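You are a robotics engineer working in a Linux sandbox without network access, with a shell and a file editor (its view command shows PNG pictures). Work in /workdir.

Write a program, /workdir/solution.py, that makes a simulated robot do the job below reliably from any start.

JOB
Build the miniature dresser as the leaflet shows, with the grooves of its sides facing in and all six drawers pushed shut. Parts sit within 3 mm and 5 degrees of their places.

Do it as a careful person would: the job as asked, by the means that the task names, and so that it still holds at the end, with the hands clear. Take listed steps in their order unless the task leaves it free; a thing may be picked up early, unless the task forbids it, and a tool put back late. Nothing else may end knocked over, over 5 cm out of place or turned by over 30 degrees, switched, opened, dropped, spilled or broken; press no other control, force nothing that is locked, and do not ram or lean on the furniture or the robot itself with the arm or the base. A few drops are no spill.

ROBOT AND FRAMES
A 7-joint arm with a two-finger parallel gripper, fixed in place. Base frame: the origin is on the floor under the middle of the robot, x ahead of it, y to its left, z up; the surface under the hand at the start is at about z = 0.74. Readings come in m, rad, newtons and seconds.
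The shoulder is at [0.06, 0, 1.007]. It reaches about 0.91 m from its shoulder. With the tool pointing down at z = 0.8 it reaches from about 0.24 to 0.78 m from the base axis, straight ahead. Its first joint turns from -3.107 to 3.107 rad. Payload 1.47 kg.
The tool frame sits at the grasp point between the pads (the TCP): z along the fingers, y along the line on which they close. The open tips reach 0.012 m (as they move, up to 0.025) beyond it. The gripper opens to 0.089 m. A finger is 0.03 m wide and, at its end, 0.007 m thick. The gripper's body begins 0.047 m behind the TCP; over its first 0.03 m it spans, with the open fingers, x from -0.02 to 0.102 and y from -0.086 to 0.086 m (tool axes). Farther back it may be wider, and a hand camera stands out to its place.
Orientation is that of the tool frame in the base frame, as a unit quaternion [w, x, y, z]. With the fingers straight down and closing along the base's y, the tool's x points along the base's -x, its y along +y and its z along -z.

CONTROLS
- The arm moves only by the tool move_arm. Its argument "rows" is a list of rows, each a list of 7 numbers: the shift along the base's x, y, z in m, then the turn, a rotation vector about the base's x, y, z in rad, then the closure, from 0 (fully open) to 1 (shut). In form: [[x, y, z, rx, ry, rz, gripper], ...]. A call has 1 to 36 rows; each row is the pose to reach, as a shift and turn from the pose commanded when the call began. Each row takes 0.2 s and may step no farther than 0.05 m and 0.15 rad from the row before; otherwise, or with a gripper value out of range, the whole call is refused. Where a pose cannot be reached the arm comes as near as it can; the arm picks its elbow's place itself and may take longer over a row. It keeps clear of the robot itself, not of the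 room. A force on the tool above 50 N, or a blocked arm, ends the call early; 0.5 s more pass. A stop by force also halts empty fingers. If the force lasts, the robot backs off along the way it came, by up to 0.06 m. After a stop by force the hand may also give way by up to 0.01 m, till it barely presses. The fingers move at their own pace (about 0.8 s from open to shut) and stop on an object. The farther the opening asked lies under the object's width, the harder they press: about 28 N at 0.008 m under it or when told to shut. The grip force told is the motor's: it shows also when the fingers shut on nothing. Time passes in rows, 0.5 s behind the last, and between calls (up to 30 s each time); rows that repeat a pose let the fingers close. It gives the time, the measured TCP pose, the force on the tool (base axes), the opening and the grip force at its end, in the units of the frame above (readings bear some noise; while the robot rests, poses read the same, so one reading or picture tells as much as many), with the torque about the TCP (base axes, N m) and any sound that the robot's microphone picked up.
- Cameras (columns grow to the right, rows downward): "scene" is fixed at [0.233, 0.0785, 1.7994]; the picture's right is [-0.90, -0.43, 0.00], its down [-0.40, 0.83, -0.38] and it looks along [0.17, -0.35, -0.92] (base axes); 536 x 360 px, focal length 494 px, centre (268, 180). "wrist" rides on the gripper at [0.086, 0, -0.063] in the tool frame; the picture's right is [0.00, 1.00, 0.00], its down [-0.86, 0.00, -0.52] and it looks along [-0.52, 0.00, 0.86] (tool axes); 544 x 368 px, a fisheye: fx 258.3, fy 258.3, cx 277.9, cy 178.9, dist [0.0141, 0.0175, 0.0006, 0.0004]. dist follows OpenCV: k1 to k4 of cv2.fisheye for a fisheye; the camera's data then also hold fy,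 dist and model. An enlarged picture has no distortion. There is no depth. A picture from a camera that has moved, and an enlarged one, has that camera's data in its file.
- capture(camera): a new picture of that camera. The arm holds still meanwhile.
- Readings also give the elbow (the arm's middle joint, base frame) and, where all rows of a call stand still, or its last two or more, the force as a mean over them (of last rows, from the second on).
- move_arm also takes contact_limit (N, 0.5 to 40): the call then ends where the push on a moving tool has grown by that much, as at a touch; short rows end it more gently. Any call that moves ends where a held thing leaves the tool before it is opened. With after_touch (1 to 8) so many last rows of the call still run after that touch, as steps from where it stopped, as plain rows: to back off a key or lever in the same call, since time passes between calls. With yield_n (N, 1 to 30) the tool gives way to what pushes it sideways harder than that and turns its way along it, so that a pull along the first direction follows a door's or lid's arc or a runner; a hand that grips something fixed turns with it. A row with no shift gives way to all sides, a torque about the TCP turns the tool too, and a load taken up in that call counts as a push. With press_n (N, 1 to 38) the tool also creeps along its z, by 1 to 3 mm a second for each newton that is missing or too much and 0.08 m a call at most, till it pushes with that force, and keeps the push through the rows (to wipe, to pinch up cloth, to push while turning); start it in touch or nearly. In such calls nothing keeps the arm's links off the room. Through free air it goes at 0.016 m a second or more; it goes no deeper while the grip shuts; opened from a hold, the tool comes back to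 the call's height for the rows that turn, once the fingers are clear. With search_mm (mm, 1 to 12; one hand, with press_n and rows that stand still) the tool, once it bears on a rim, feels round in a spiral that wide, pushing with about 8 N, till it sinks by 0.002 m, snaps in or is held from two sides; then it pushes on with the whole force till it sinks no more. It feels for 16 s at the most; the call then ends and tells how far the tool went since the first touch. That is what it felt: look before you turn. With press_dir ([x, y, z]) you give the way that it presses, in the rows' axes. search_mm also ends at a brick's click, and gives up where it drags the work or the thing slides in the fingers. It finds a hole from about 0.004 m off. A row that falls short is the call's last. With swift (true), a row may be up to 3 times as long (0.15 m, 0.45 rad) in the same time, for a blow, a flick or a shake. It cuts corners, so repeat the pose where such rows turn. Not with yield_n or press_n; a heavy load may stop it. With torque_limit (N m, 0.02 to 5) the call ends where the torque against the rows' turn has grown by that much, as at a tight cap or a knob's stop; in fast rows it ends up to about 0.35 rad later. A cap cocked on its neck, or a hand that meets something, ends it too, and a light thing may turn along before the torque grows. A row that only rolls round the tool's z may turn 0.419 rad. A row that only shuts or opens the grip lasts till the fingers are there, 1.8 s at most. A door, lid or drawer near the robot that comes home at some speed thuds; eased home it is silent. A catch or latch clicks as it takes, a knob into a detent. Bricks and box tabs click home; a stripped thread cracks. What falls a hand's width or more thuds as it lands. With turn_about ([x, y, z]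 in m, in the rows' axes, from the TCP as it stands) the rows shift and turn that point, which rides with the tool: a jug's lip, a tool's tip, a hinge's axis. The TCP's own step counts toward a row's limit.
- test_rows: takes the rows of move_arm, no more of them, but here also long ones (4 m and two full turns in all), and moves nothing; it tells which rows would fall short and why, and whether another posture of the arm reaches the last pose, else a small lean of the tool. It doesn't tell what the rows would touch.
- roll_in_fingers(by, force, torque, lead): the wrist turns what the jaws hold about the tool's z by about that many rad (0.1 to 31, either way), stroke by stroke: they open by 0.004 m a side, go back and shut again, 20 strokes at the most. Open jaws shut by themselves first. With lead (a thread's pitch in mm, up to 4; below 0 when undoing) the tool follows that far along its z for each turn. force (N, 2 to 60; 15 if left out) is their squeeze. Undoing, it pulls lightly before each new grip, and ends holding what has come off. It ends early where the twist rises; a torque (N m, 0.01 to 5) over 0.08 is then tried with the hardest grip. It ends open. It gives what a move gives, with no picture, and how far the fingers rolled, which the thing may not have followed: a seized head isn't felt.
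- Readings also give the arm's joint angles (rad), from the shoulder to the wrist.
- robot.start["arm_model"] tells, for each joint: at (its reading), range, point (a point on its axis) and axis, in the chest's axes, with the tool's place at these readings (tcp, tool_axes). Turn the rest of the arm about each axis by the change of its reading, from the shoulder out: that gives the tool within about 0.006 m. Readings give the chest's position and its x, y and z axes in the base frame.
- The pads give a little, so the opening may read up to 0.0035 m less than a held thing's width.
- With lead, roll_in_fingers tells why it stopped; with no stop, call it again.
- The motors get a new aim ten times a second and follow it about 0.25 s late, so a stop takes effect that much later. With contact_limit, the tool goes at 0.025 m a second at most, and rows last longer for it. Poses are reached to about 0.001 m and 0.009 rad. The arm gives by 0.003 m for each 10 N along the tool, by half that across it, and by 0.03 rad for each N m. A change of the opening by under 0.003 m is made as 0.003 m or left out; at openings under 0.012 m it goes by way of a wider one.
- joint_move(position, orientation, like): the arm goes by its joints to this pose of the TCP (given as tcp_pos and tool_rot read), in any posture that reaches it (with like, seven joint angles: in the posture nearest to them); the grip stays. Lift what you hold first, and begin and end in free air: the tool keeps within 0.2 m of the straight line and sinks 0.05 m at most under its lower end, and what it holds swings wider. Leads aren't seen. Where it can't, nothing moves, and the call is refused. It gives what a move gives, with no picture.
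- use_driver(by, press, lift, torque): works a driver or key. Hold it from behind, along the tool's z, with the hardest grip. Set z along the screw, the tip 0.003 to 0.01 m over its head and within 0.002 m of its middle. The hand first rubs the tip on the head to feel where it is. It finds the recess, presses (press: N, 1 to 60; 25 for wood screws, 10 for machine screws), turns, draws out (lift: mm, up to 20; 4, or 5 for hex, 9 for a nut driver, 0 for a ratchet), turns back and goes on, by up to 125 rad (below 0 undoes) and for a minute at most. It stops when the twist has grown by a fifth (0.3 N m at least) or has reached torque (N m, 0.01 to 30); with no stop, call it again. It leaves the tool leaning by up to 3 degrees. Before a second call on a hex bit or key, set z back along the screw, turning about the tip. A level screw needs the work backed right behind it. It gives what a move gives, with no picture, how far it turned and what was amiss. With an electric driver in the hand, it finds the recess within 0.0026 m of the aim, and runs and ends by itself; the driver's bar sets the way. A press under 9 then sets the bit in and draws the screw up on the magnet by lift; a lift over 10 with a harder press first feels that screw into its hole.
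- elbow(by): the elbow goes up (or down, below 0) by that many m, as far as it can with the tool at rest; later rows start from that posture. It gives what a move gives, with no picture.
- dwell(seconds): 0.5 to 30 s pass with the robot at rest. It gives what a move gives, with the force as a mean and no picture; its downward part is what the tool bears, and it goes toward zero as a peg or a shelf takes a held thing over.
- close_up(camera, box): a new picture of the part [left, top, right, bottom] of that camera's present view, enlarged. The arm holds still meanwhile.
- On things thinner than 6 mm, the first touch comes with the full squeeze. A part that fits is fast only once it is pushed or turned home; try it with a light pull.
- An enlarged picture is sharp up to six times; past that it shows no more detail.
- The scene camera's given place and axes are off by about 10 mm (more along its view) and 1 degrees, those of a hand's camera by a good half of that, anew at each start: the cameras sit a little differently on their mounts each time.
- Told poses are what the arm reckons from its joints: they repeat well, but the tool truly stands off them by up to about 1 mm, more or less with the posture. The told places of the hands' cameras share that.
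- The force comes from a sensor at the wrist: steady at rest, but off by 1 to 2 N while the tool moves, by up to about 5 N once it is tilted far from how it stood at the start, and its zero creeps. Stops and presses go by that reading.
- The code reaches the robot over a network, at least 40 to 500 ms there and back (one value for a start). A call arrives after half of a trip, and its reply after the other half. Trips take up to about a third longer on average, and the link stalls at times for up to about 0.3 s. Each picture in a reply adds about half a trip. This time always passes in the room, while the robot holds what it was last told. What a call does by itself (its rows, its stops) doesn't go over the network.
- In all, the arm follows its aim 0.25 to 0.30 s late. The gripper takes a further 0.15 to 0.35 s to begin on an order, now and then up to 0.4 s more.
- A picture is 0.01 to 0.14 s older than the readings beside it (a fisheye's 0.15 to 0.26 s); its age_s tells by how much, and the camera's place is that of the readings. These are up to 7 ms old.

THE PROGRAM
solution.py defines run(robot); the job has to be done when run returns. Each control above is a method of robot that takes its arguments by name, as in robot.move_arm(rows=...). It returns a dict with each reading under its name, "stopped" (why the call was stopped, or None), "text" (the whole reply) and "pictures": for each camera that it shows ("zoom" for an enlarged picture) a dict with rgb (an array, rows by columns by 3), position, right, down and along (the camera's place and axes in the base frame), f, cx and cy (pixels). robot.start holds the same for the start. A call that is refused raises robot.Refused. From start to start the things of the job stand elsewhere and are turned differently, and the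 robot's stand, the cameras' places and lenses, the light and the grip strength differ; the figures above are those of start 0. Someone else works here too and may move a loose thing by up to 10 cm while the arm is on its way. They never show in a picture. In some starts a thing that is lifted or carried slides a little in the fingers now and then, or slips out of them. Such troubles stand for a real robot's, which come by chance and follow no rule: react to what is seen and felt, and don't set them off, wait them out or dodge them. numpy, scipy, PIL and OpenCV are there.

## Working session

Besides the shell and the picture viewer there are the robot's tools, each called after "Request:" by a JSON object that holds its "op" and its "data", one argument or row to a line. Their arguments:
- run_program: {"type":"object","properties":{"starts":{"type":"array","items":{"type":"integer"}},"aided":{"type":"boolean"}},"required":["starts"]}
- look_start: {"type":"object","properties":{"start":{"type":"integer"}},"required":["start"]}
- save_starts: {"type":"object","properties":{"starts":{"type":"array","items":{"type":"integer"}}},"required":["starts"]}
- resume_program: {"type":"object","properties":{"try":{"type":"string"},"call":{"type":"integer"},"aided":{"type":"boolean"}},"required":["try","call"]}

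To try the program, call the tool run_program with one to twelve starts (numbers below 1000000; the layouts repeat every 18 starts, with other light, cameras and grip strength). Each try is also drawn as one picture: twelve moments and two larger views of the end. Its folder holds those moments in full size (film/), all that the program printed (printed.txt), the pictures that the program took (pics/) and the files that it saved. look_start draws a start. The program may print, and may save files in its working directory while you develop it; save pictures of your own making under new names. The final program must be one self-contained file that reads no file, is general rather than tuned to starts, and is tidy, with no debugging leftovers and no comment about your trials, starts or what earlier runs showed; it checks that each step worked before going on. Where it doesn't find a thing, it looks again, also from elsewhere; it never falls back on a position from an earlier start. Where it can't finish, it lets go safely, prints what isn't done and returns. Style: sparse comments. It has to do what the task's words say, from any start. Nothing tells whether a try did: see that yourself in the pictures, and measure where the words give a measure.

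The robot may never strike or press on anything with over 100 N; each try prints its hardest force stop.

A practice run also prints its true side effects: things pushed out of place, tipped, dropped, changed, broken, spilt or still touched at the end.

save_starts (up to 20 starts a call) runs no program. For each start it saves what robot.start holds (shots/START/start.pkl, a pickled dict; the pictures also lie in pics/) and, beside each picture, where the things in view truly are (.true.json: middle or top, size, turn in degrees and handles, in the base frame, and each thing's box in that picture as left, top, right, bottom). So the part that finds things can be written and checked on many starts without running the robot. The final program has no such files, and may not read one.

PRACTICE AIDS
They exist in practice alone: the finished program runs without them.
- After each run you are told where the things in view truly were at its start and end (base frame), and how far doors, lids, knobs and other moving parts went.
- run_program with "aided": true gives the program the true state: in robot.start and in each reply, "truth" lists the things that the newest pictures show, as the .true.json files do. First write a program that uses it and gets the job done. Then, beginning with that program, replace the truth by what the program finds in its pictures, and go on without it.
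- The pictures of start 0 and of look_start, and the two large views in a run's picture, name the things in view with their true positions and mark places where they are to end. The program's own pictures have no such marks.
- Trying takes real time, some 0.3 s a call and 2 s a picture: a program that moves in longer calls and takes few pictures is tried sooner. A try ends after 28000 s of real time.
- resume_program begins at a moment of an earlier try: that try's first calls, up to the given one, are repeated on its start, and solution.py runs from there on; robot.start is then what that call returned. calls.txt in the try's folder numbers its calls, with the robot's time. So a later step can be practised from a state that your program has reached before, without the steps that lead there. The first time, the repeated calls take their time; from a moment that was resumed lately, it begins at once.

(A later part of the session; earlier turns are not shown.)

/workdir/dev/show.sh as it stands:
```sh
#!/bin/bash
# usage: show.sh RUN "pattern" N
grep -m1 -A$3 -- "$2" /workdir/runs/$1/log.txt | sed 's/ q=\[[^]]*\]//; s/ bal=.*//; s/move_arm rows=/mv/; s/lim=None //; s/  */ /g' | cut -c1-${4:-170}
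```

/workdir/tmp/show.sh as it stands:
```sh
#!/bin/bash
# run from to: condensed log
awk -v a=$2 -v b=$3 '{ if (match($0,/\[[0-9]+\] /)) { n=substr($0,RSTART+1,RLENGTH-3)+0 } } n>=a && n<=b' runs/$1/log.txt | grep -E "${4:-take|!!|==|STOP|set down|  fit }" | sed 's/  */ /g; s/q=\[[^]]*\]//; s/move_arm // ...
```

Request:
{"op": "resume_program", "data": {
  "try": "065_start146",
  "call": 197
}}

```text
start 146: the program ran to its end; ended at 1001 s after 219 calls; force stops 0; side effects: none; picture: runs/066_start146/film.png
truly, at the start (base frame, m): dresser side middle [0.415, 0.35, 0.805], turned -90.0 degrees; dresser divider middle [0.415, 0.415, 0.805], turned -90.0 degrees; dresser side middle [0.415, 0.48, 0.805], turned 90.0 degrees; dresser back middle [0.502, 0.47, 0.8], turned -90.0 degrees; dresser top middle [0.312, 0.375, 0.762], turned -90.0 degrees; gallery rail middle [0.33, 0.535, 0.763], turned -90.0 degrees; drawer shelf middle [0.31, 0.065, 0.76], turned -90.0 degrees; drawer shelf middle [0.31, -0.015, 0.76], turned -90.0 degrees; drawer shelf middle [0.31, -0.095, 0.76], turned -90.0 degrees; drawer shelf middle [0.31, -0.175, 0.76], turned -90.0 degrees; miniature drawer middle [0.518, 0.065, 0.762], turned -151.0 degrees; miniature drawer middle [0.262, 0.138, 0.762], turned 177.0 degrees; miniature drawer middle [0.576, -0.163, 0.76], turned -166.0 degrees; miniature drawer middle [0.413, -0.005, 0.762], turned -164.0 degrees; miniature drawer middle [0.432, -0.229, 0.76], turned -164.0 degrees; miniature drawer middle [0.399, -0.132, 0.762], turned 111.0 degrees
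truly, at the end (base frame, m): dresser side middle [0.462, 0.266, 0.813], turned -90.0 degrees; dresser divider middle [0.462, 0.206, 0.813], turned -90.0 degrees; dresser side middle [0.462, 0.145, 0.813], turned 90.0 degrees; dresser back middle [0.489, 0.205, 0.807], turned -90.0 degrees; dresser top middle [0.311, 0.375, 0.762], turned -90.0 degrees; gallery rail middle [0.329, 0.535, 0.763], turned -90.0 degrees; drawer shelf middle [0.31, 0.065, 0.76], turned -90.0 degrees; drawer shelf middle [0.31, -0.015, 0.76], turned -90.0 degrees; drawer shelf middle [0.31, -0.095, 0.76], turned -90.0 degrees; drawer shelf middle [0.31, -0.175, 0.76], turned -90.0 degrees; miniature drawer middle [0.518, 0.065, 0.762], turned -151.0 degrees; miniature drawer middle [0.262, 0.138, 0.762], turned 177.0 degrees; miniature drawer middle [0.576, -0.162, 0.76], turned -166.0 degrees; miniature drawer middle [0.412, -0.005, 0.762], turned -164.0 degrees; miniature drawer middle [0.432, -0.229, 0.76], turned -164.0 degrees; miniature drawer middle [0.399, -0.132, 0.762], turned 111.0 degrees
@51 back: the fingers didn't get hold of the back
@81 back: the fingers didn't get hold of the back
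@218 done ['left side', 'right side', 'divider', 'back']
@218 drift [-5.69 -2.29] -0.0
@219 Not done: top, lower left shelf, lower right shelf, upper left shelf, upper right shelf, bottom left drawer, bottom right drawer, middle left drawer, middle right drawer, upper left drawer, upper right drawer, rail.
@219 t 1001.2
```

```bash
cd /workdir; bash tmp/show.sh 066_start146 0 220 'take|!!|==|STOP|set down|lim=[0-9]|fit .*back|OFF|w=[0-9]\.' 190 | head -120
```

```text
== back mark 2 t=451
!! drag back[-168. 92. -1.][ -3. -146. 102.] back[-147. 68. -18.][-90. -0. 0.]
 take back[-168. 92. -1.][ -3. -146. 102.] cost 0.51 room 0 g [ 0. -27. 68.] [-0. 1. 0.] [ 0.81 0.4 -0.07 1.98 -0.43 0.55 2.18]
 fit 1 @7 back: d=[-0.45 -0.27 0.32][-0.53 0.15 -0.01] sup=0.69 bal=0.47 ev=64 n=305
 [8] rows=31 lim=3.0 t=470.1 p=[535. 368.8 787.5] F=[-0.5 -0.7 0. ] w=20.0  STOP stopped in row 20: the force on the tool changed by as much as was asked
 OFF [-2.05 0.05 -2.85] 0.4430113557007953
== back mark 10 t=477
!! drag back[-147. 68. -18.][-90. -0. 0.] back[-215. 69. -12.][-102. -0. -0.]
 take back[-147. 68. -18.][-90. -0. 0.] cost 1.77 room 0 g [ -0. -30. 84.] [0. 0.71 0.71] [ 0.84 0.4 -0.13 2.11 -1.55 0.45 2.15]
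 OFF [-1.61 -0.74 -2.78] 0.5388081838670883
 OFF [-2.11 -0.04 -2.67] 0.4632999154306945
 OFF [-2.41 -0.34 -2.57] 0.31591453063272706
 fit 2 @15 back: d=[-1.99 7.83 0.45][-0.33 -0.85 -5.23] sup=0.71 bal=0.43 ev=64 n=257
 fit 3 @15 back: d=[5.94 7.83 0.44][-0.3 -0.99 -5.25] sup=0.71 bal=0.43 ev=64 n=256
 fit 4 @15 back: d=[1.97 7.83 0.44][-0.31 -0.92 -5.24] sup=0.71 bal=0.43 ev=64 n=256
 fit 5 @15 back: d=[-5.39 7.94 0.56][-0.01 0.74 -5.35] sup=0.72 bal=0.43 ev=66 n=257
 fit 6 @15 back: d=[-9.36 7.93 0.57][-0.02 0.81 -5.35] sup=0.72 bal=0.43 ev=65 n=257
== back mark 15 t=485
!! drag back[-149. 76. -18.][-90. 3. -5.] back[-147. 68. -18.][-90. -0. 0.]
 take back[-149. 76. -18.][-90. 3. -5.] cost 0.21 room 0 g [ -0. -27. 34.] [ 0. 1. -0.] [ 0.65 0.53 -0. 1.7 -0.01 0.93 1.27]
 fit 7 @20 back: d=[ 0.43 -0.08 0.12][ 0.06 0.66 -0.3 ] sup=0.82 bal=0.48 ev=76 n=287
 [21] rows=31 lim=3.0 t=503.1 p=[527.2 350.7 778.2] F=[ 0.1 -0.8 0.4] w=20.0  STOP stopped in row 19: the force on the tool changed by as much as was asked
 OFF [4.58 0.93 0.1 ] 0.9257027439462033
== back mark 24 t=510
!! drag back[-147. 68. -18.][-90. -0. 0.] back[-215. 69. -12.][-102. -0. -0.]
 take back[-147. 68. -18.][-90. -0. 0.] cost 1.60 room 0 g [ -0. -30. 84.] [0. 0.71 0.71] [ 0.84 0.4 -0.13 2.11 -1.55 0.45 2.15]
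 fit 8 @29 back: d=[0.83 1.01 0.65][-0.09 0.23 -3.06] sup=0.80 bal=0.46 ev=75 n=249
 [30] rows=32 lim=3.0 t=524.8 p=[570.9 343.5 777. ] F=[ 0.9 -0.4 0.8] w=20.0  STOP stopped in row 25: the force on the tool changed by as much as was asked
 OFF [ 0.7 1.26 -4.4 ] 0.3077436704266032
== back mark 33 t=534
 take back[-215. 69. -12.][-102. -0. -0.] cost 2.00 room 13 g [ 16. 0. 105.] [ 0. 0. -1.] [ 1.04 0.37 -0.05 2.18 -1.53 0.69 0.75]
 fit 9 @38 back: d=[6.02 0.06 0.3 ][ 2.27 6.72 -10.54] sup=0.28 bal=0.18 ev=-11 n=280
 fit 10 @38 back: d=[ 4.92 -16.34 -1.73][13.99 6.9 -9.51] sup=0.78 bal=0.50 ev=78 n=327
== back mark 38 t=544
 take back[-210. 52. -13.][ 92. -1. -13.] cost 4.45 room 13 g [-58. 0. 107.] [ 0.42 0. -0.91] [ 1.28 0.88 -0.11 1.34 -0.8 1.31 0.43]
 fit 11 @42 back: d=[-0.17 -7.64 5.4 ][-2.17 0.41 0.58] sup=0.82 bal=0.52 ev=89 n=254
== back mark 42 t=552
 take back[-210. 45. -8.][ 89. -0. -13.] cost 2.31 room 13 g [-32. 0. 105.] [ 0. 0. -1.] [ 1.19 0.46 -0.09 2.05 -1.37 0.77 0.89]
 fit 12 @46 back: d=[-0.27 0.2 0.08][-0.12 0.05 -0.14] sup=0.85 bal=0.64 ev=89 n=264
 [47] rows=36 lim=6.0 t=569.3 p=[480.1 440.3 819.9] F=[ 0. -0.2 -0.3] w=29.9  
 [48] rows=34 lim=6.0 t=577.1 p=[537.7 425.1 860.4] F=[ 0.1 -0.7 -0.3] w=29.9  
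 [49] rows=1 lim=None t=578.9 p=[537.3 425.5 860.3] F=[ 0.2 -0.5 -0.3] w=0.0  
!! back: the fingers didn't get hold of the back
== back mark 69 t=643
 take back[-207. 65. -11.][ 77. -13. -10.] cost 1.92 room 13 g [ 16. 0. 105.] [ 0. 0. -1.] [ 1.19 0.5 -0.09 1.97 -1.15 0.93 0.62]
 fit 19 @76 back: d=[ 1.09 1.65 -0.06][0.64 0.5 0.21] sup=0.80 bal=0.56 ev=85 n=269
 [77] rows=36 lim=6.0 t=668.5 p=[503.6 400.9 819. ] F=[-0.2 -0.4 0.1] w=30.4  
 [78] rows=27 lim=6.0 t=674.9 p=[551. 389.6 845. ] F=[ 0.3 -0.6 -0.3] w=30.4  
 [79] rows=1 lim=None t=676.7 p=[551. 389.5 845. ] F=[ 0.2 -0.6 -0.3] w=0.0  
!! back: the fingers didn't get hold of the back
 OFF [-0.57 -0.93 -1.38] 0.20225383215097836
== back mark 121 t=796
 take back[-198. 92. -17.][ -5. -114. 135.] cost 3.59 room 13 g [ -0. 0. 105.] [ 0. 0. -1.] [ 1.07 0.43 -0.08 2.09 -1.43 0.73 0.72]
 fit 27 @127 back: d=[0.16 3.52 0.5 ][-0.42 -0.05 0.33] sup=0.78 bal=0.53 ev=85 n=271
 [128] rows=36 lim=6.0 t=820.6 p=[532.1 400.1 815.9] F=[ 0.1 -0.2 -0.1] w=29.9  
 [129] rows=27 lim=6.0 t=827.0 p=[584. 395.9 840.4] F=[ 0. -0.7 -0.4] w=29.9  
 [130] rows=1 lim=None t=828.8 p=[583.9 396. 840.4] F=[ 0.1 -0.8 -0.1] w=4.1  
 [131] rows=6 lim=None t=831.7 p=[583.6 396.6 863.8] F=[ 0.3 -0.6 -0.7] w=4.1  
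 fit 28 @133 back held: d=[ 0. -0.18 0. ][0.01 0. 0.32] sup=0.65 bal=0.26 ev=40 n=193
 fit 29 @133 back held: d=[0.95 0.01 1.63][ 0. -0.01 0. ] sup=0.64 bal=0.44 ev=39 n=190
 fit 30 @133 back held: d=[ 0. -0.18 0. ][0.01 0. 0.32] sup=0.65 bal=0.26 ev=40 n=193
 fit 31 @133 back held: d=[ 2.29 -0. -0.18][ 0. 1.14 -0. ] sup=0.70 bal=0.55 ev=45 n=192
 fit 32 @135 back held: d=[ 0. -0.17 0. ][-0.01 0. 0.32] sup=0.62 bal=0.26 ev=38 n=201
 fit 33 @135 back held: d=[1.07 0.01 1.77][ 0. -0.14 0.01] sup=0.61 bal=0.44 ev=38 n=193
 fit 34 @135 back held: d=[ 0. -0.17 0. ][-0.01 0. 0.32] sup=0.62 bal=0.26 ev=38 n=201
 fit 35 @135 back held: d=[1.98 0. 0.56][0. 0.62 0. ] sup=0.67 bal=0.55 ev=43 n=195
 set down [-269.77 35.41 -19.56]
 [136] rows=7 lim=None t=839.8 p=[497.5 468.7 928.6] F=[ 0.3 -0.5 -0.8] w=4.1  
 [137] joint_move rows=0 lim=None t=842.3 p=[496.9 469.4 926.9] F=[ 0.5 -0.6 -0.9] w=4.1  
 [138] rows=2 lim=None t=843.7 p=[496.6 468.9 879.4] F=[ 0.7 -0.9 -0.6] w=4.1  
 fit 36 @140 back held: d=[ 0. -0.22 -0. ][0.02 0. 0.31] sup=0.68 bal=0.27 ev=43 n=194
 fit 37 @140 back held: d=[1.74 0. 0.88][0. 0.39 0. ] sup=0.72 bal=0.54 ev=47 n=193
 [141] rows=36 lim=4.0 t=849.9 p=[497.6 468.2 854.3] F=[ 0.4 -0.7 0.4] w=4.1  STOP stopped in row 15: the force on the tool changed by as much as was asked
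== back mark 143 t=854
 take back[-270. 32. 31.][ 4. 0. -0.] cost 0.13 room 9 g [-31. 0. 93.] [ 0. 0. -1.] [ 0.88 0.7 -0.01 1.25 -0.05 1.15 -0.67]
 fit 38 @147 back: d=[-0.01 -1.09 -0. ][ 2.55 -0. 0.01] sup=0.59 bal=0.46 ev=56 n=268
 fit 39 @147 back: d=[-0.3 -0. 0.11][ 0. -0.08 -0. ] sup=0.61 bal=0.50 ev=52 n=270
 [148] rows=12 lim=6.0 t=864.0 p=[494.5 501.9 840.7] F=[ 0.3 -0.7 -0.3] w=22.0  
 [149] rows=1 lim=None t=865.8 p=[495. 501.5 840.7] F=[ 2.3 0. -0.1] w=4.1  
 [150] rows=6 lim=None t=868.1 p=[494.4 501.2 865.7] F=[ 0.4 -0.7 -0.7] w=4.1  
 fit 40 @152 back held: d=[-0. -0.65 -0. ][0.01 0. 0.26] sup=0.66 bal=0.36 ev=34 n=164
 fit 41 @152 back held: d=[-0.01 -0. -0.94][-0. 0.6 0. ] sup=0.69 bal=0.47 ev=37 n=162
 fit 42 @152 back held: d=[-0. -0.65 -0. ][0.01 0. 0.26] sup=0.66 bal=0.36 ev=34 n=164
 fit 43 @152 back held: d=[ 0.49 -0.01 -0.7 ][-0. 1.48 -0. ] sup=0.70 bal=0.58 ev=38 n=161
 [153] rows=11 lim=None t=873.8 p=[512. 245. 927.8] F=[ 0.4 -0.7 -1. ] w=4.1  
 OFF [-1.58 0.22 -0.08] 0.298974885223496
 [154] rows=2 lim=None t=875.2 p=[494.6 234.6 875.1] F=[ 0.2 -0.7 -0.7] w=4.1  
 fit 44 @156 back held: d=[-0. -0.65 -0. ][-0.09 0. 0.28] sup=0.61 bal=0.36 ev=24 n=130
 fit 45 @156 back held: d=[-0.11 -0. -0.94][-0. 0.41 -0. ] sup=0.63 bal=0.45 ev=25 n=130
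 fit 46 @156 back held: d=[-0. -0.65 -0. ][-0.09 0. 0.28] sup=0.61 bal=0.36 ev=24 n=130
 fit 47 @156 back held: d=[ 0.53 -0. -0.76][-0. 1.39 -0. ] sup=0.65 bal=0.57 ev=27 n=136
 [157] rows=4 lim=6.0 t=879.4 p=[490.2 234.9 863.5] F=[ 0.7 -0.4 -0.7] w=4.1  
 fit 49 @159 back held: d=[-0. -0.37 -0. ][-0.18 0. 0.29] sup=0.63 bal=0.41 ev=24 n=128
 fit 50 @159 back held: d=[-0.22 -0. -1.12][-0. 0.38 -0. ] sup=0.64 bal=0.44 ev=25 n=131
 fit 51 @159 back held: d=[-0. -0.37 -0. ][-0.18 0. 0.29] sup=0.63 bal=0.41 ev=24 n=128
 fit 52 @159 back held: d=[ 0.43 -0. -0.87][-0. 1.46 -0. ] sup=0.65 bal=0.57 ev=26 n=134
 [160] rows=1 lim=6.0 t=882.9 p=[490.3 234.8 863.7] F=[ 0.6 -0.5 -0.7] w=4.1  
 [161] rows=28 lim=5.0 t=889.4 p=[490.1 232. 850. ] F=[ 0.6 -0.1 -0.3] w=4.1  STOP stopped in row 28: the force on the tool changed by as much as was asked
 fit 54 @163 back held: d=[-0. -0.44 -0. ][-0.22 0. 0.25] sup=0.61 bal=0.38 ev=22 n=128
 fit 55 @163 back held: d=[-0.23 -0. -0.72][-0. 0.13 0. ] sup=0.62 bal=0.49 ev=23 n=123
 fit 56 @163 back held: d=[-0. -0.44 -0. ][-0.22 0. 0.25] sup=0.61 bal=0.38 ev=22 n=128
 fit 57 @163 back held: d=[-0.43 -0. -0.52][-0. 0.18 0. ] sup=0.62 bal=0.49 ev=23 n=121
!! back out back 4
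 [164] rows=6 lim=None t=894.1 p=[490.6 231.3 863.7] F=[ 0.7 -0.5 -1.2] w=4.1  
 fit 59 @166 back held: d=[-0. -0.77 -0. ][-0.13 0. 0.47] sup=0.62 bal=0.35 ev=22 n=116
 fit 60 @166 back held: d=[ 0.03 -0. -0.86][-0. 0.59 -0. ] sup=0.61 bal=0.45 ev=22 n=112
 fit 61 @166 back held: d=[-0. -0.77 -0. ][-0.13 0. 0.47] sup=0.62 bal=0.35 ev=22 n=116
 fit 62 @166 back held: d=[ 0.47 -0. -0.74][-0. 1.31 -0. ] sup=0.64 bal=0.56 ev=24 n=124
 [167] rows=4 lim=6.0 t=898.2 p=[489.9 234.8 863.1] F=[ 0.4 -0.6 -0.9] w=4.1  
 fit 64 @169 back held: d=[-0. -0.75 -0. ][-0.02 0. 0.4 ] sup=0.63 bal=0.43 ev=25 n=124
 fit 65 @169 back held: d=[-0.14 -0. -0.85][-0. 0.32 0. ] sup=0.64 bal=0.50 ev=24 n=121
 fit 66 @169 back held: d=[-0. -0.75 -0. ][-0.02 0. 0.4 ] sup=0.63 bal=0.43 ev=25 n=124
 fit 67 @169 back held: d=[ 0.72 -0. -0.67][-0. 1.51 -0. ] sup=0.65 bal=0.56 ev=26 n=128
 [170] rows=1 lim=6.0 t=901.8 p=[489.9 234.8 863.1] F=[ 0.4 -0.5 -0.8] w=4.1  
 OFF [-0.4 -0.85 -1.2 ] 0.19945577103788475
 [171] rows=28 lim=5.0 t=908.0 p=[489.9 232.4 851.9] F=[ 0.4 -0.1 0.2] w=4.1  STOP stopped in row 26: the force on the tool changed by as much as was asked
 fit 69 @173 back held: d=[-0. -0.39 -0. ][-0.07 0. 0.54] sup=0.60 bal=0.37 ev=23 n=130
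 fit 70 @173 back held: d=[-0.24 -0. -0.81][-0. 0.13 0. ] sup=0.61 bal=0.48 ev=23 n=124
 fit 71 @173 back held: d=[-0. -0.39 -0. ][-0.07 0. 0.54] sup=0.60 bal=0.37 ev=23 n=130
 fit 72 @173 back held: d=[-0.41 -0. -0.65][-0. 0.17 0. ] sup=0.61 bal=0.49 ev=23 n=121
```

View /workdir/runs/066_start146/film.png

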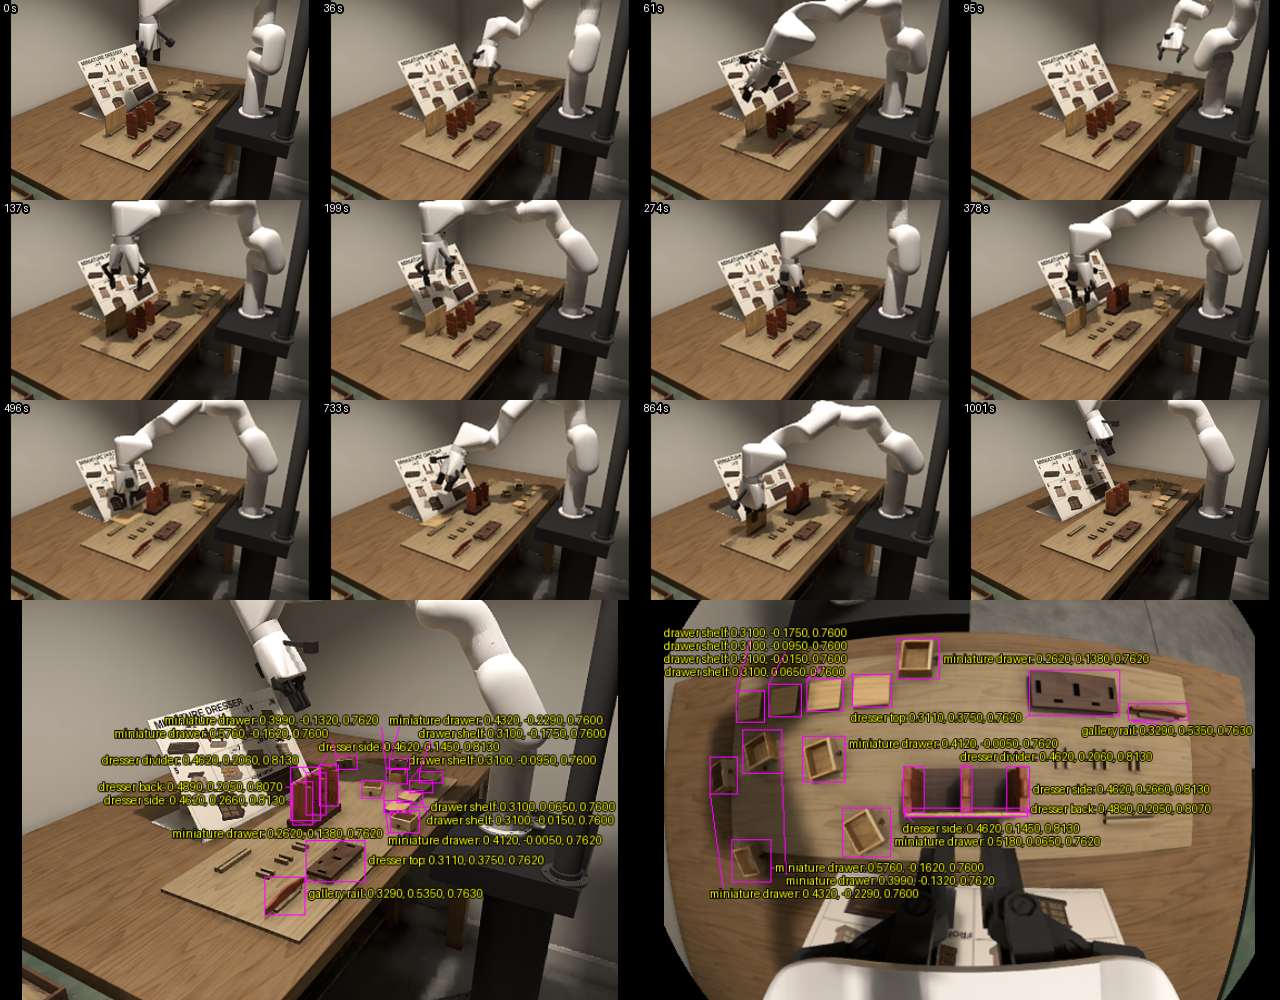

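```bash
cd /workdir && python3 - <<'EOF'
import cv2,glob,numpy as np
ims=[cv2.resize(cv2.imread(glob.glob(f'runs/066_start146/fit_{k:03d}_0.jpg')[0]),(420,420)) for k in (1,2,8,10,12,19,27,28,38)]
cv2.imwrite('tmp/m.png',np.vstack([np.hstack(ims[i:i+3]) for i in (0,3,6)]))
EOF
sed -n '/mark 24 /,/mark 33 /p' runs/066_start146/log.txt | cut -c1-200; cat tmp/v3.py | head -30
```

```text
== back mark 24 t=510
!! drag back[-147.   68.  -18.][-90.  -0.   0.] back[-215.   69.  -12.][-102.   -0.   -0.]
  take back[-147.   68.  -18.][-90.  -0.   0.] cost 1.60 room 0 g [ -0. -30.  84.] [0.   0.71 0.71] [ 0.84  0.4  -0.13  2.11 -1.55  0.45  2.15]
  route slack 1.22 z 120
  [25] move_arm rows=11 lim=None t=513.6 p=[526.4 346.2 887.8] F=[-0.1 -0.4  0. ] w=20.0 q=[ 0.81  0.25 -0.09  2.14 -1.36  0.48  1.91] 
  [26] move_arm rows=3 lim=None t=515.2 p=[526.8 346.8 821.7] F=[ 0.2 -0.1  0. ] w=20.0 q=[ 0.82  0.41 -0.11  2.1  -1.57  0.45  2.15] 
  [27] move_arm rows=1 lim=None t=516.4 p=[526.6 346.6 822.1] F=[ 0.2 -0.3  0.1] w=20.0 q=[ 0.82  0.4  -0.11  2.1  -1.56  0.45  2.15] 
  fit 8 @29 back: d=[0.83 1.01 0.65][-0.09  0.23 -3.06] sup=0.80 bal=0.46 ev=75 n=249
  [30] move_arm rows=32 lim=3.0 t=524.8 p=[570.9 343.5 777. ] F=[ 0.9 -0.4  0.8] w=20.0 q=[ 0.78  0.6  -0.13  1.94 -1.6   0.43  2.22] STOP stopped in row 25: the force on the tool changed by as much a
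  [31] move_arm rows=23 lim=None t=530.3 p=[570.  415.8 772.6] F=[ 0.8 -0.6  5.2] w=20.0 q=[ 0.82  0.71 -0.06  1.77 -1.47  0.5   2.09] 
   OFF [ 0.7   1.26 -4.4 ] 0.3077436704266032
  [32] move_arm rows=8 lim=None t=532.9 p=[526.5 416.1 806.6] F=[ 0.  -0.2 -0.3] w=20.0 q=[ 0.85  0.56 -0.02  1.91 -1.43  0.55  2.08] 
  [33] move_arm rows=2 lim=None t=534.3 p=[527.8 416.9 814.4] F=[ 0.1 -0.3  0. ] w=20.0 q=[ 0.85  0.54 -0.02  1.92 -1.42  0.55  2.07] 
== back mark 33 t=534
import sys
from dev.load import *
run=sys.argv[1]; R=logof(run)['reviews'][int(sys.argv[2])]
vs=views(run,R['views'])[:6]
sheet([cv2.resize((255*(v.rgb[...,::-1]/255)**0.7).astype(np.uint8),(520,520)) for v in vs],3,scale=0.85)
print(len(logof(run)['reviews']))
```

View /workdir/tmp/m.png

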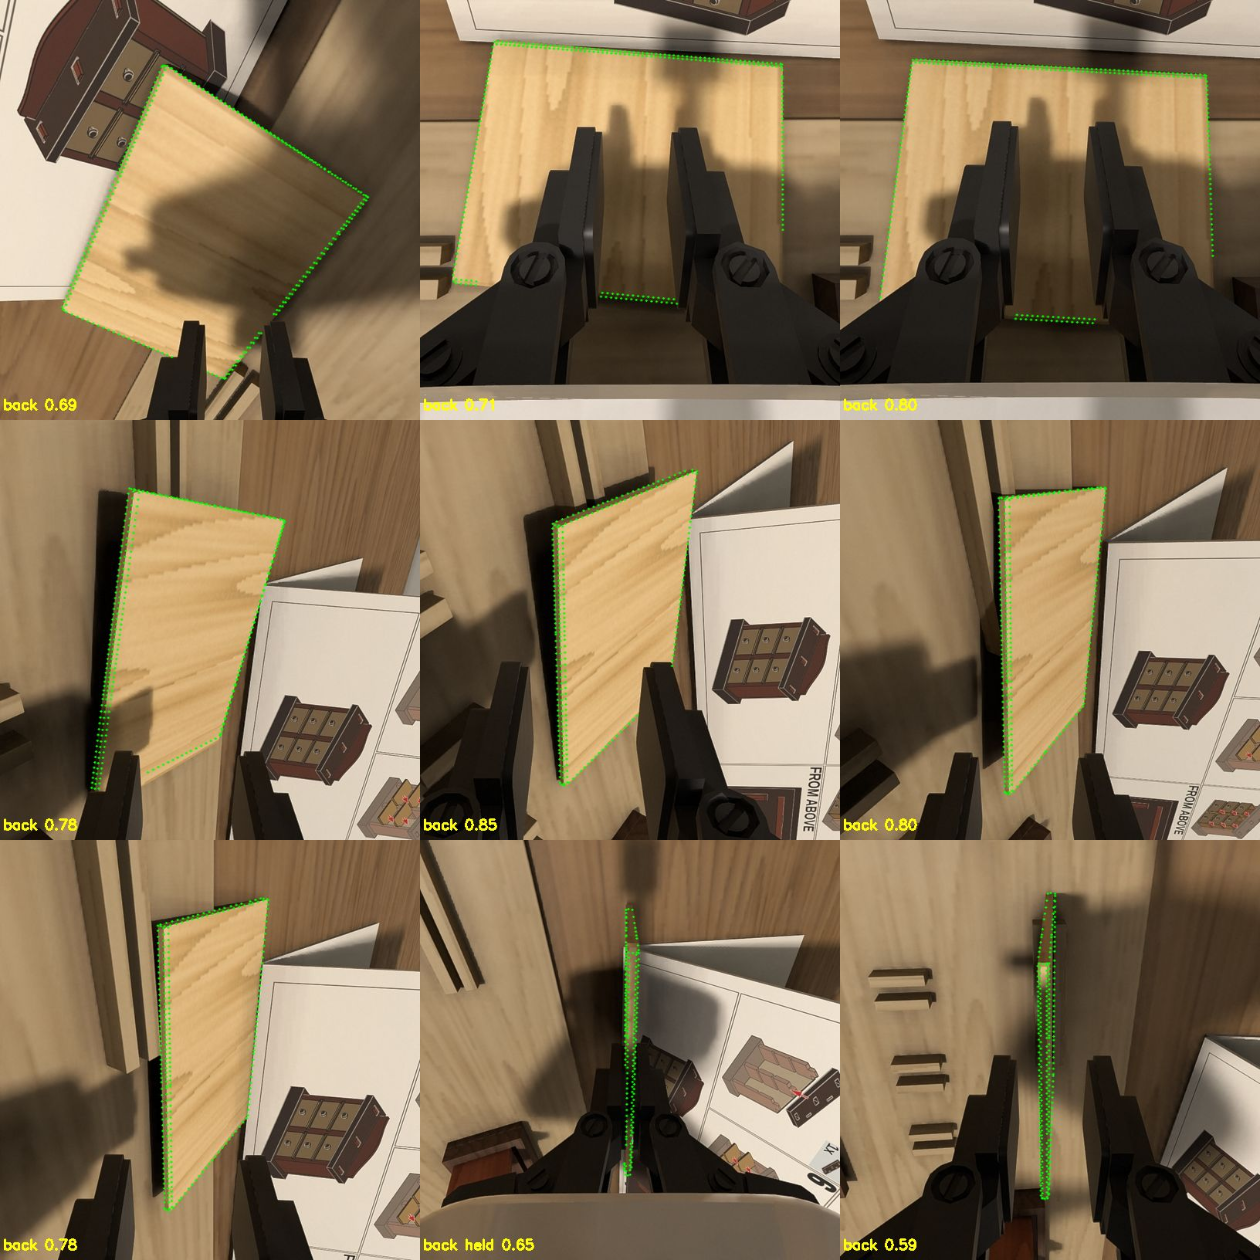

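```bash
cd /workdir && wc -l src/*.py && cat mk.sh && diff -r tmp/src_065 src | head -400
```

```text
   182 src/10_geom.py
    79 src/20_parts.py
   189 src/25_kinds.py
   186 src/30_vision.py
   104 src/35_search.py
   174 src/40_arm.py
   232 src/50_bench.py
   261 src/60_scout.py
   384 src/65_plan.py
   507 src/70_job.py
  2298 total
#!/bin/bash
cd /workdir; cat src/*.py "$@" > solution.py; python3 -c "import solution" && wc -l solution.py
diff -r tmp/src_065/25_kinds.py src/25_kinds.py
131a132,135
> # A frame on the rear rim of a lying back, and the places along the board between its rack and the base, and over the rack.
> REAR = shift(0, -2, 102) @ turn("x", 90)
> BESIDE_RACK, OVER_RACK = -147, -215
> 
diff -r tmp/src_065/65_plan.py src/65_plan.py
190c190
<         low = np.vstack([cloud, self.racks])
---
>         low, high = np.vstack([cloud, self.racks]), cloud[cloud[:, 2] > self.board + 8 * MM]
197c197
<                 if all(self.clearance(hand, tool, cloud) > 4 and BACK.distance(apply(inv(at), cloud)) > -1.5
---
>                 if all(self.clearance(hand, tool, cloud) > 4 and BACK.distance(apply(inv(at), high)) > -1.5
286c286
<     def presses(self, part, face):
---
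>     def presses(self, part, face, across, sides=range(0, 360, 30), leans=(0, 20, -20, 40, -40, 55, -55)):
289,290c289
<         spots = [(x, y) for x in (0, -0.2, 0.2, -0.38, 0.38) for y in ((0, -0.2, 0.2) if wide > 40 else (0,))]
<         for (x, y), side, lean in itertools.product(spots, range(0, 360, 30), (0, 20, -20, 40, -40, 55, -55)):
---
>         for x, y, side, lean in itertools.product((0, -0.2, 0.2, -0.38, 0.38), across, sides, leans):
335,336c334,335
<             pick.motions, pick.goal = list(map(motion, path)), path and motion(path[-1]) @ flat
<             way = path and self.strain([pick.tool] + [m @ pick.tool for m in pick.motions[::-4]])
---
>             pick.path, pick.goal = [motion(cell) @ pick.tool for cell in path], path and motion(path[-1]) @ flat
>             way = path and self.strain([pick.tool] + pick.path[::-4])
339c338,372
<         presses = self.presses(part, middle @ shift(z=size.min() / 2)) if up[2] > 0.85 else ()
---
>         across = (0, -0.2, 0.2) if np.median(size) > 40 else (0,)
>         return up[2] > 0.85 and self.choose(self.presses(part, middle @ shift(z=size.min() / 2), across), onward)
> 
>     def plan_prop(self, back):
>         """A drag that helps a back which has fallen towards the leaflet, where no finger gets under it.
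> 
>         The first brings it beside its rack, to overhang the board. The second presses on the overhang, which raises
>         its front, and slides that over the rack.
>         """
>         rim = max((inv(self.home) @ back.pose @ same @ REAR for same in back.kind.same), key=np.trace)
>         lane = box((OVER_RACK - 65, max(rim[0, 3] / MM, BESIDE_RACK) + 65), (10, 140), (TABLE, HEIGHT))
>         others = [apply(inv(self.home) @ p.pose, p.kind.bulk.skin) for p in self.loose if p is not back]
>         if rim[1, 1] < 0.85 or rim[1, 3] < 70 * MM or any(lane.depth(points).min() < 0 for points in others):
>             return None
>         edge, cloud = DECK.points[:, 1].max() / MM, self.cloud(back)
>         overhang = min(self.leaflet.points[:, 1].min() / MM + 5 - edge, 25)
>         goal = shift(BESIDE_RACK, edge + overhang, BOARD + 4)
>         if np.any(np.greater(gap(rim, goal), (6, 4))):
>             face = rim @ shift(y=-68)
>             stops = [shift(BESIDE_RACK, face[1, 3] / MM), goal @ shift(y=-68)]
>             presses = self.presses(back, self.home @ face, (0, 0.2))
>         else:
>             face = rim @ shift(y=-11)
>             stops = [shift(x, edge + overhang - 11) for x in (BESIDE_RACK, OVER_RACK)]
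>             presses = self.presses(back, self.home @ face, (0,), (180,), (-45, -50, -55))
>             goal = shift(OVER_RACK, edge, BOARD) @ turn("x", -12) @ shift(0, overhang, 4)
> 
>         def onward(pick):
>             motions = [frame(stop[:3, :3], (*stop[:2, 3], face[2, 3])) @ inv(level(face)) for stop in stops]
>             pick.path = [self.home @ motion @ inv(self.home) @ pick.tool for motion in motions]
>             pick.goal, poses = self.home @ goal @ inv(REAR), [pick.tool] + pick.path
>             clear = min(self.clearance(Hand.at(PRESS), between(a, b, share), cloud)
>                         for a, b in zip(poses, pick.path) for share in (0.25, 0.5, 0.75, 1))
>             return clear > 0 and self.strain(poses)
> 
diff -r tmp/src_065/70_job.py src/70_job.py
58c58
<         arm = self.arm
---
>         arm, planned = self.arm, pick.tool
61c61
<         missed = arm.move((shift(z=8) @ pick.tool, 6), (shift(z=-5) @ pick.tool, 1), touch=3)
---
>         missed = arm.move((shift(z=8) @ pick.tool, 6), (shift(z=-13) @ pick.tool, 1), touch=3)
63c63,64
<             arm.move(*[(arm.aim, 1)] * 4, *((m @ arm.aim, 4) for m in pick.motions), press_n=7, press_dir=[0, 0, -1])
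---
>             sunk = shift(z=(arm.aim - planned)[2, 3] / MM)
>             arm.move(*[(arm.aim, 1)] * 4, *((sunk @ pose, 4) for pose in pick.path), press_n=7, press_dir=[0, 0, -1])
404a406,407
>         elif pick := slot.name == "back" and wanted and self.plan_prop(wanted[0]):
>             self.drag(pick)
```

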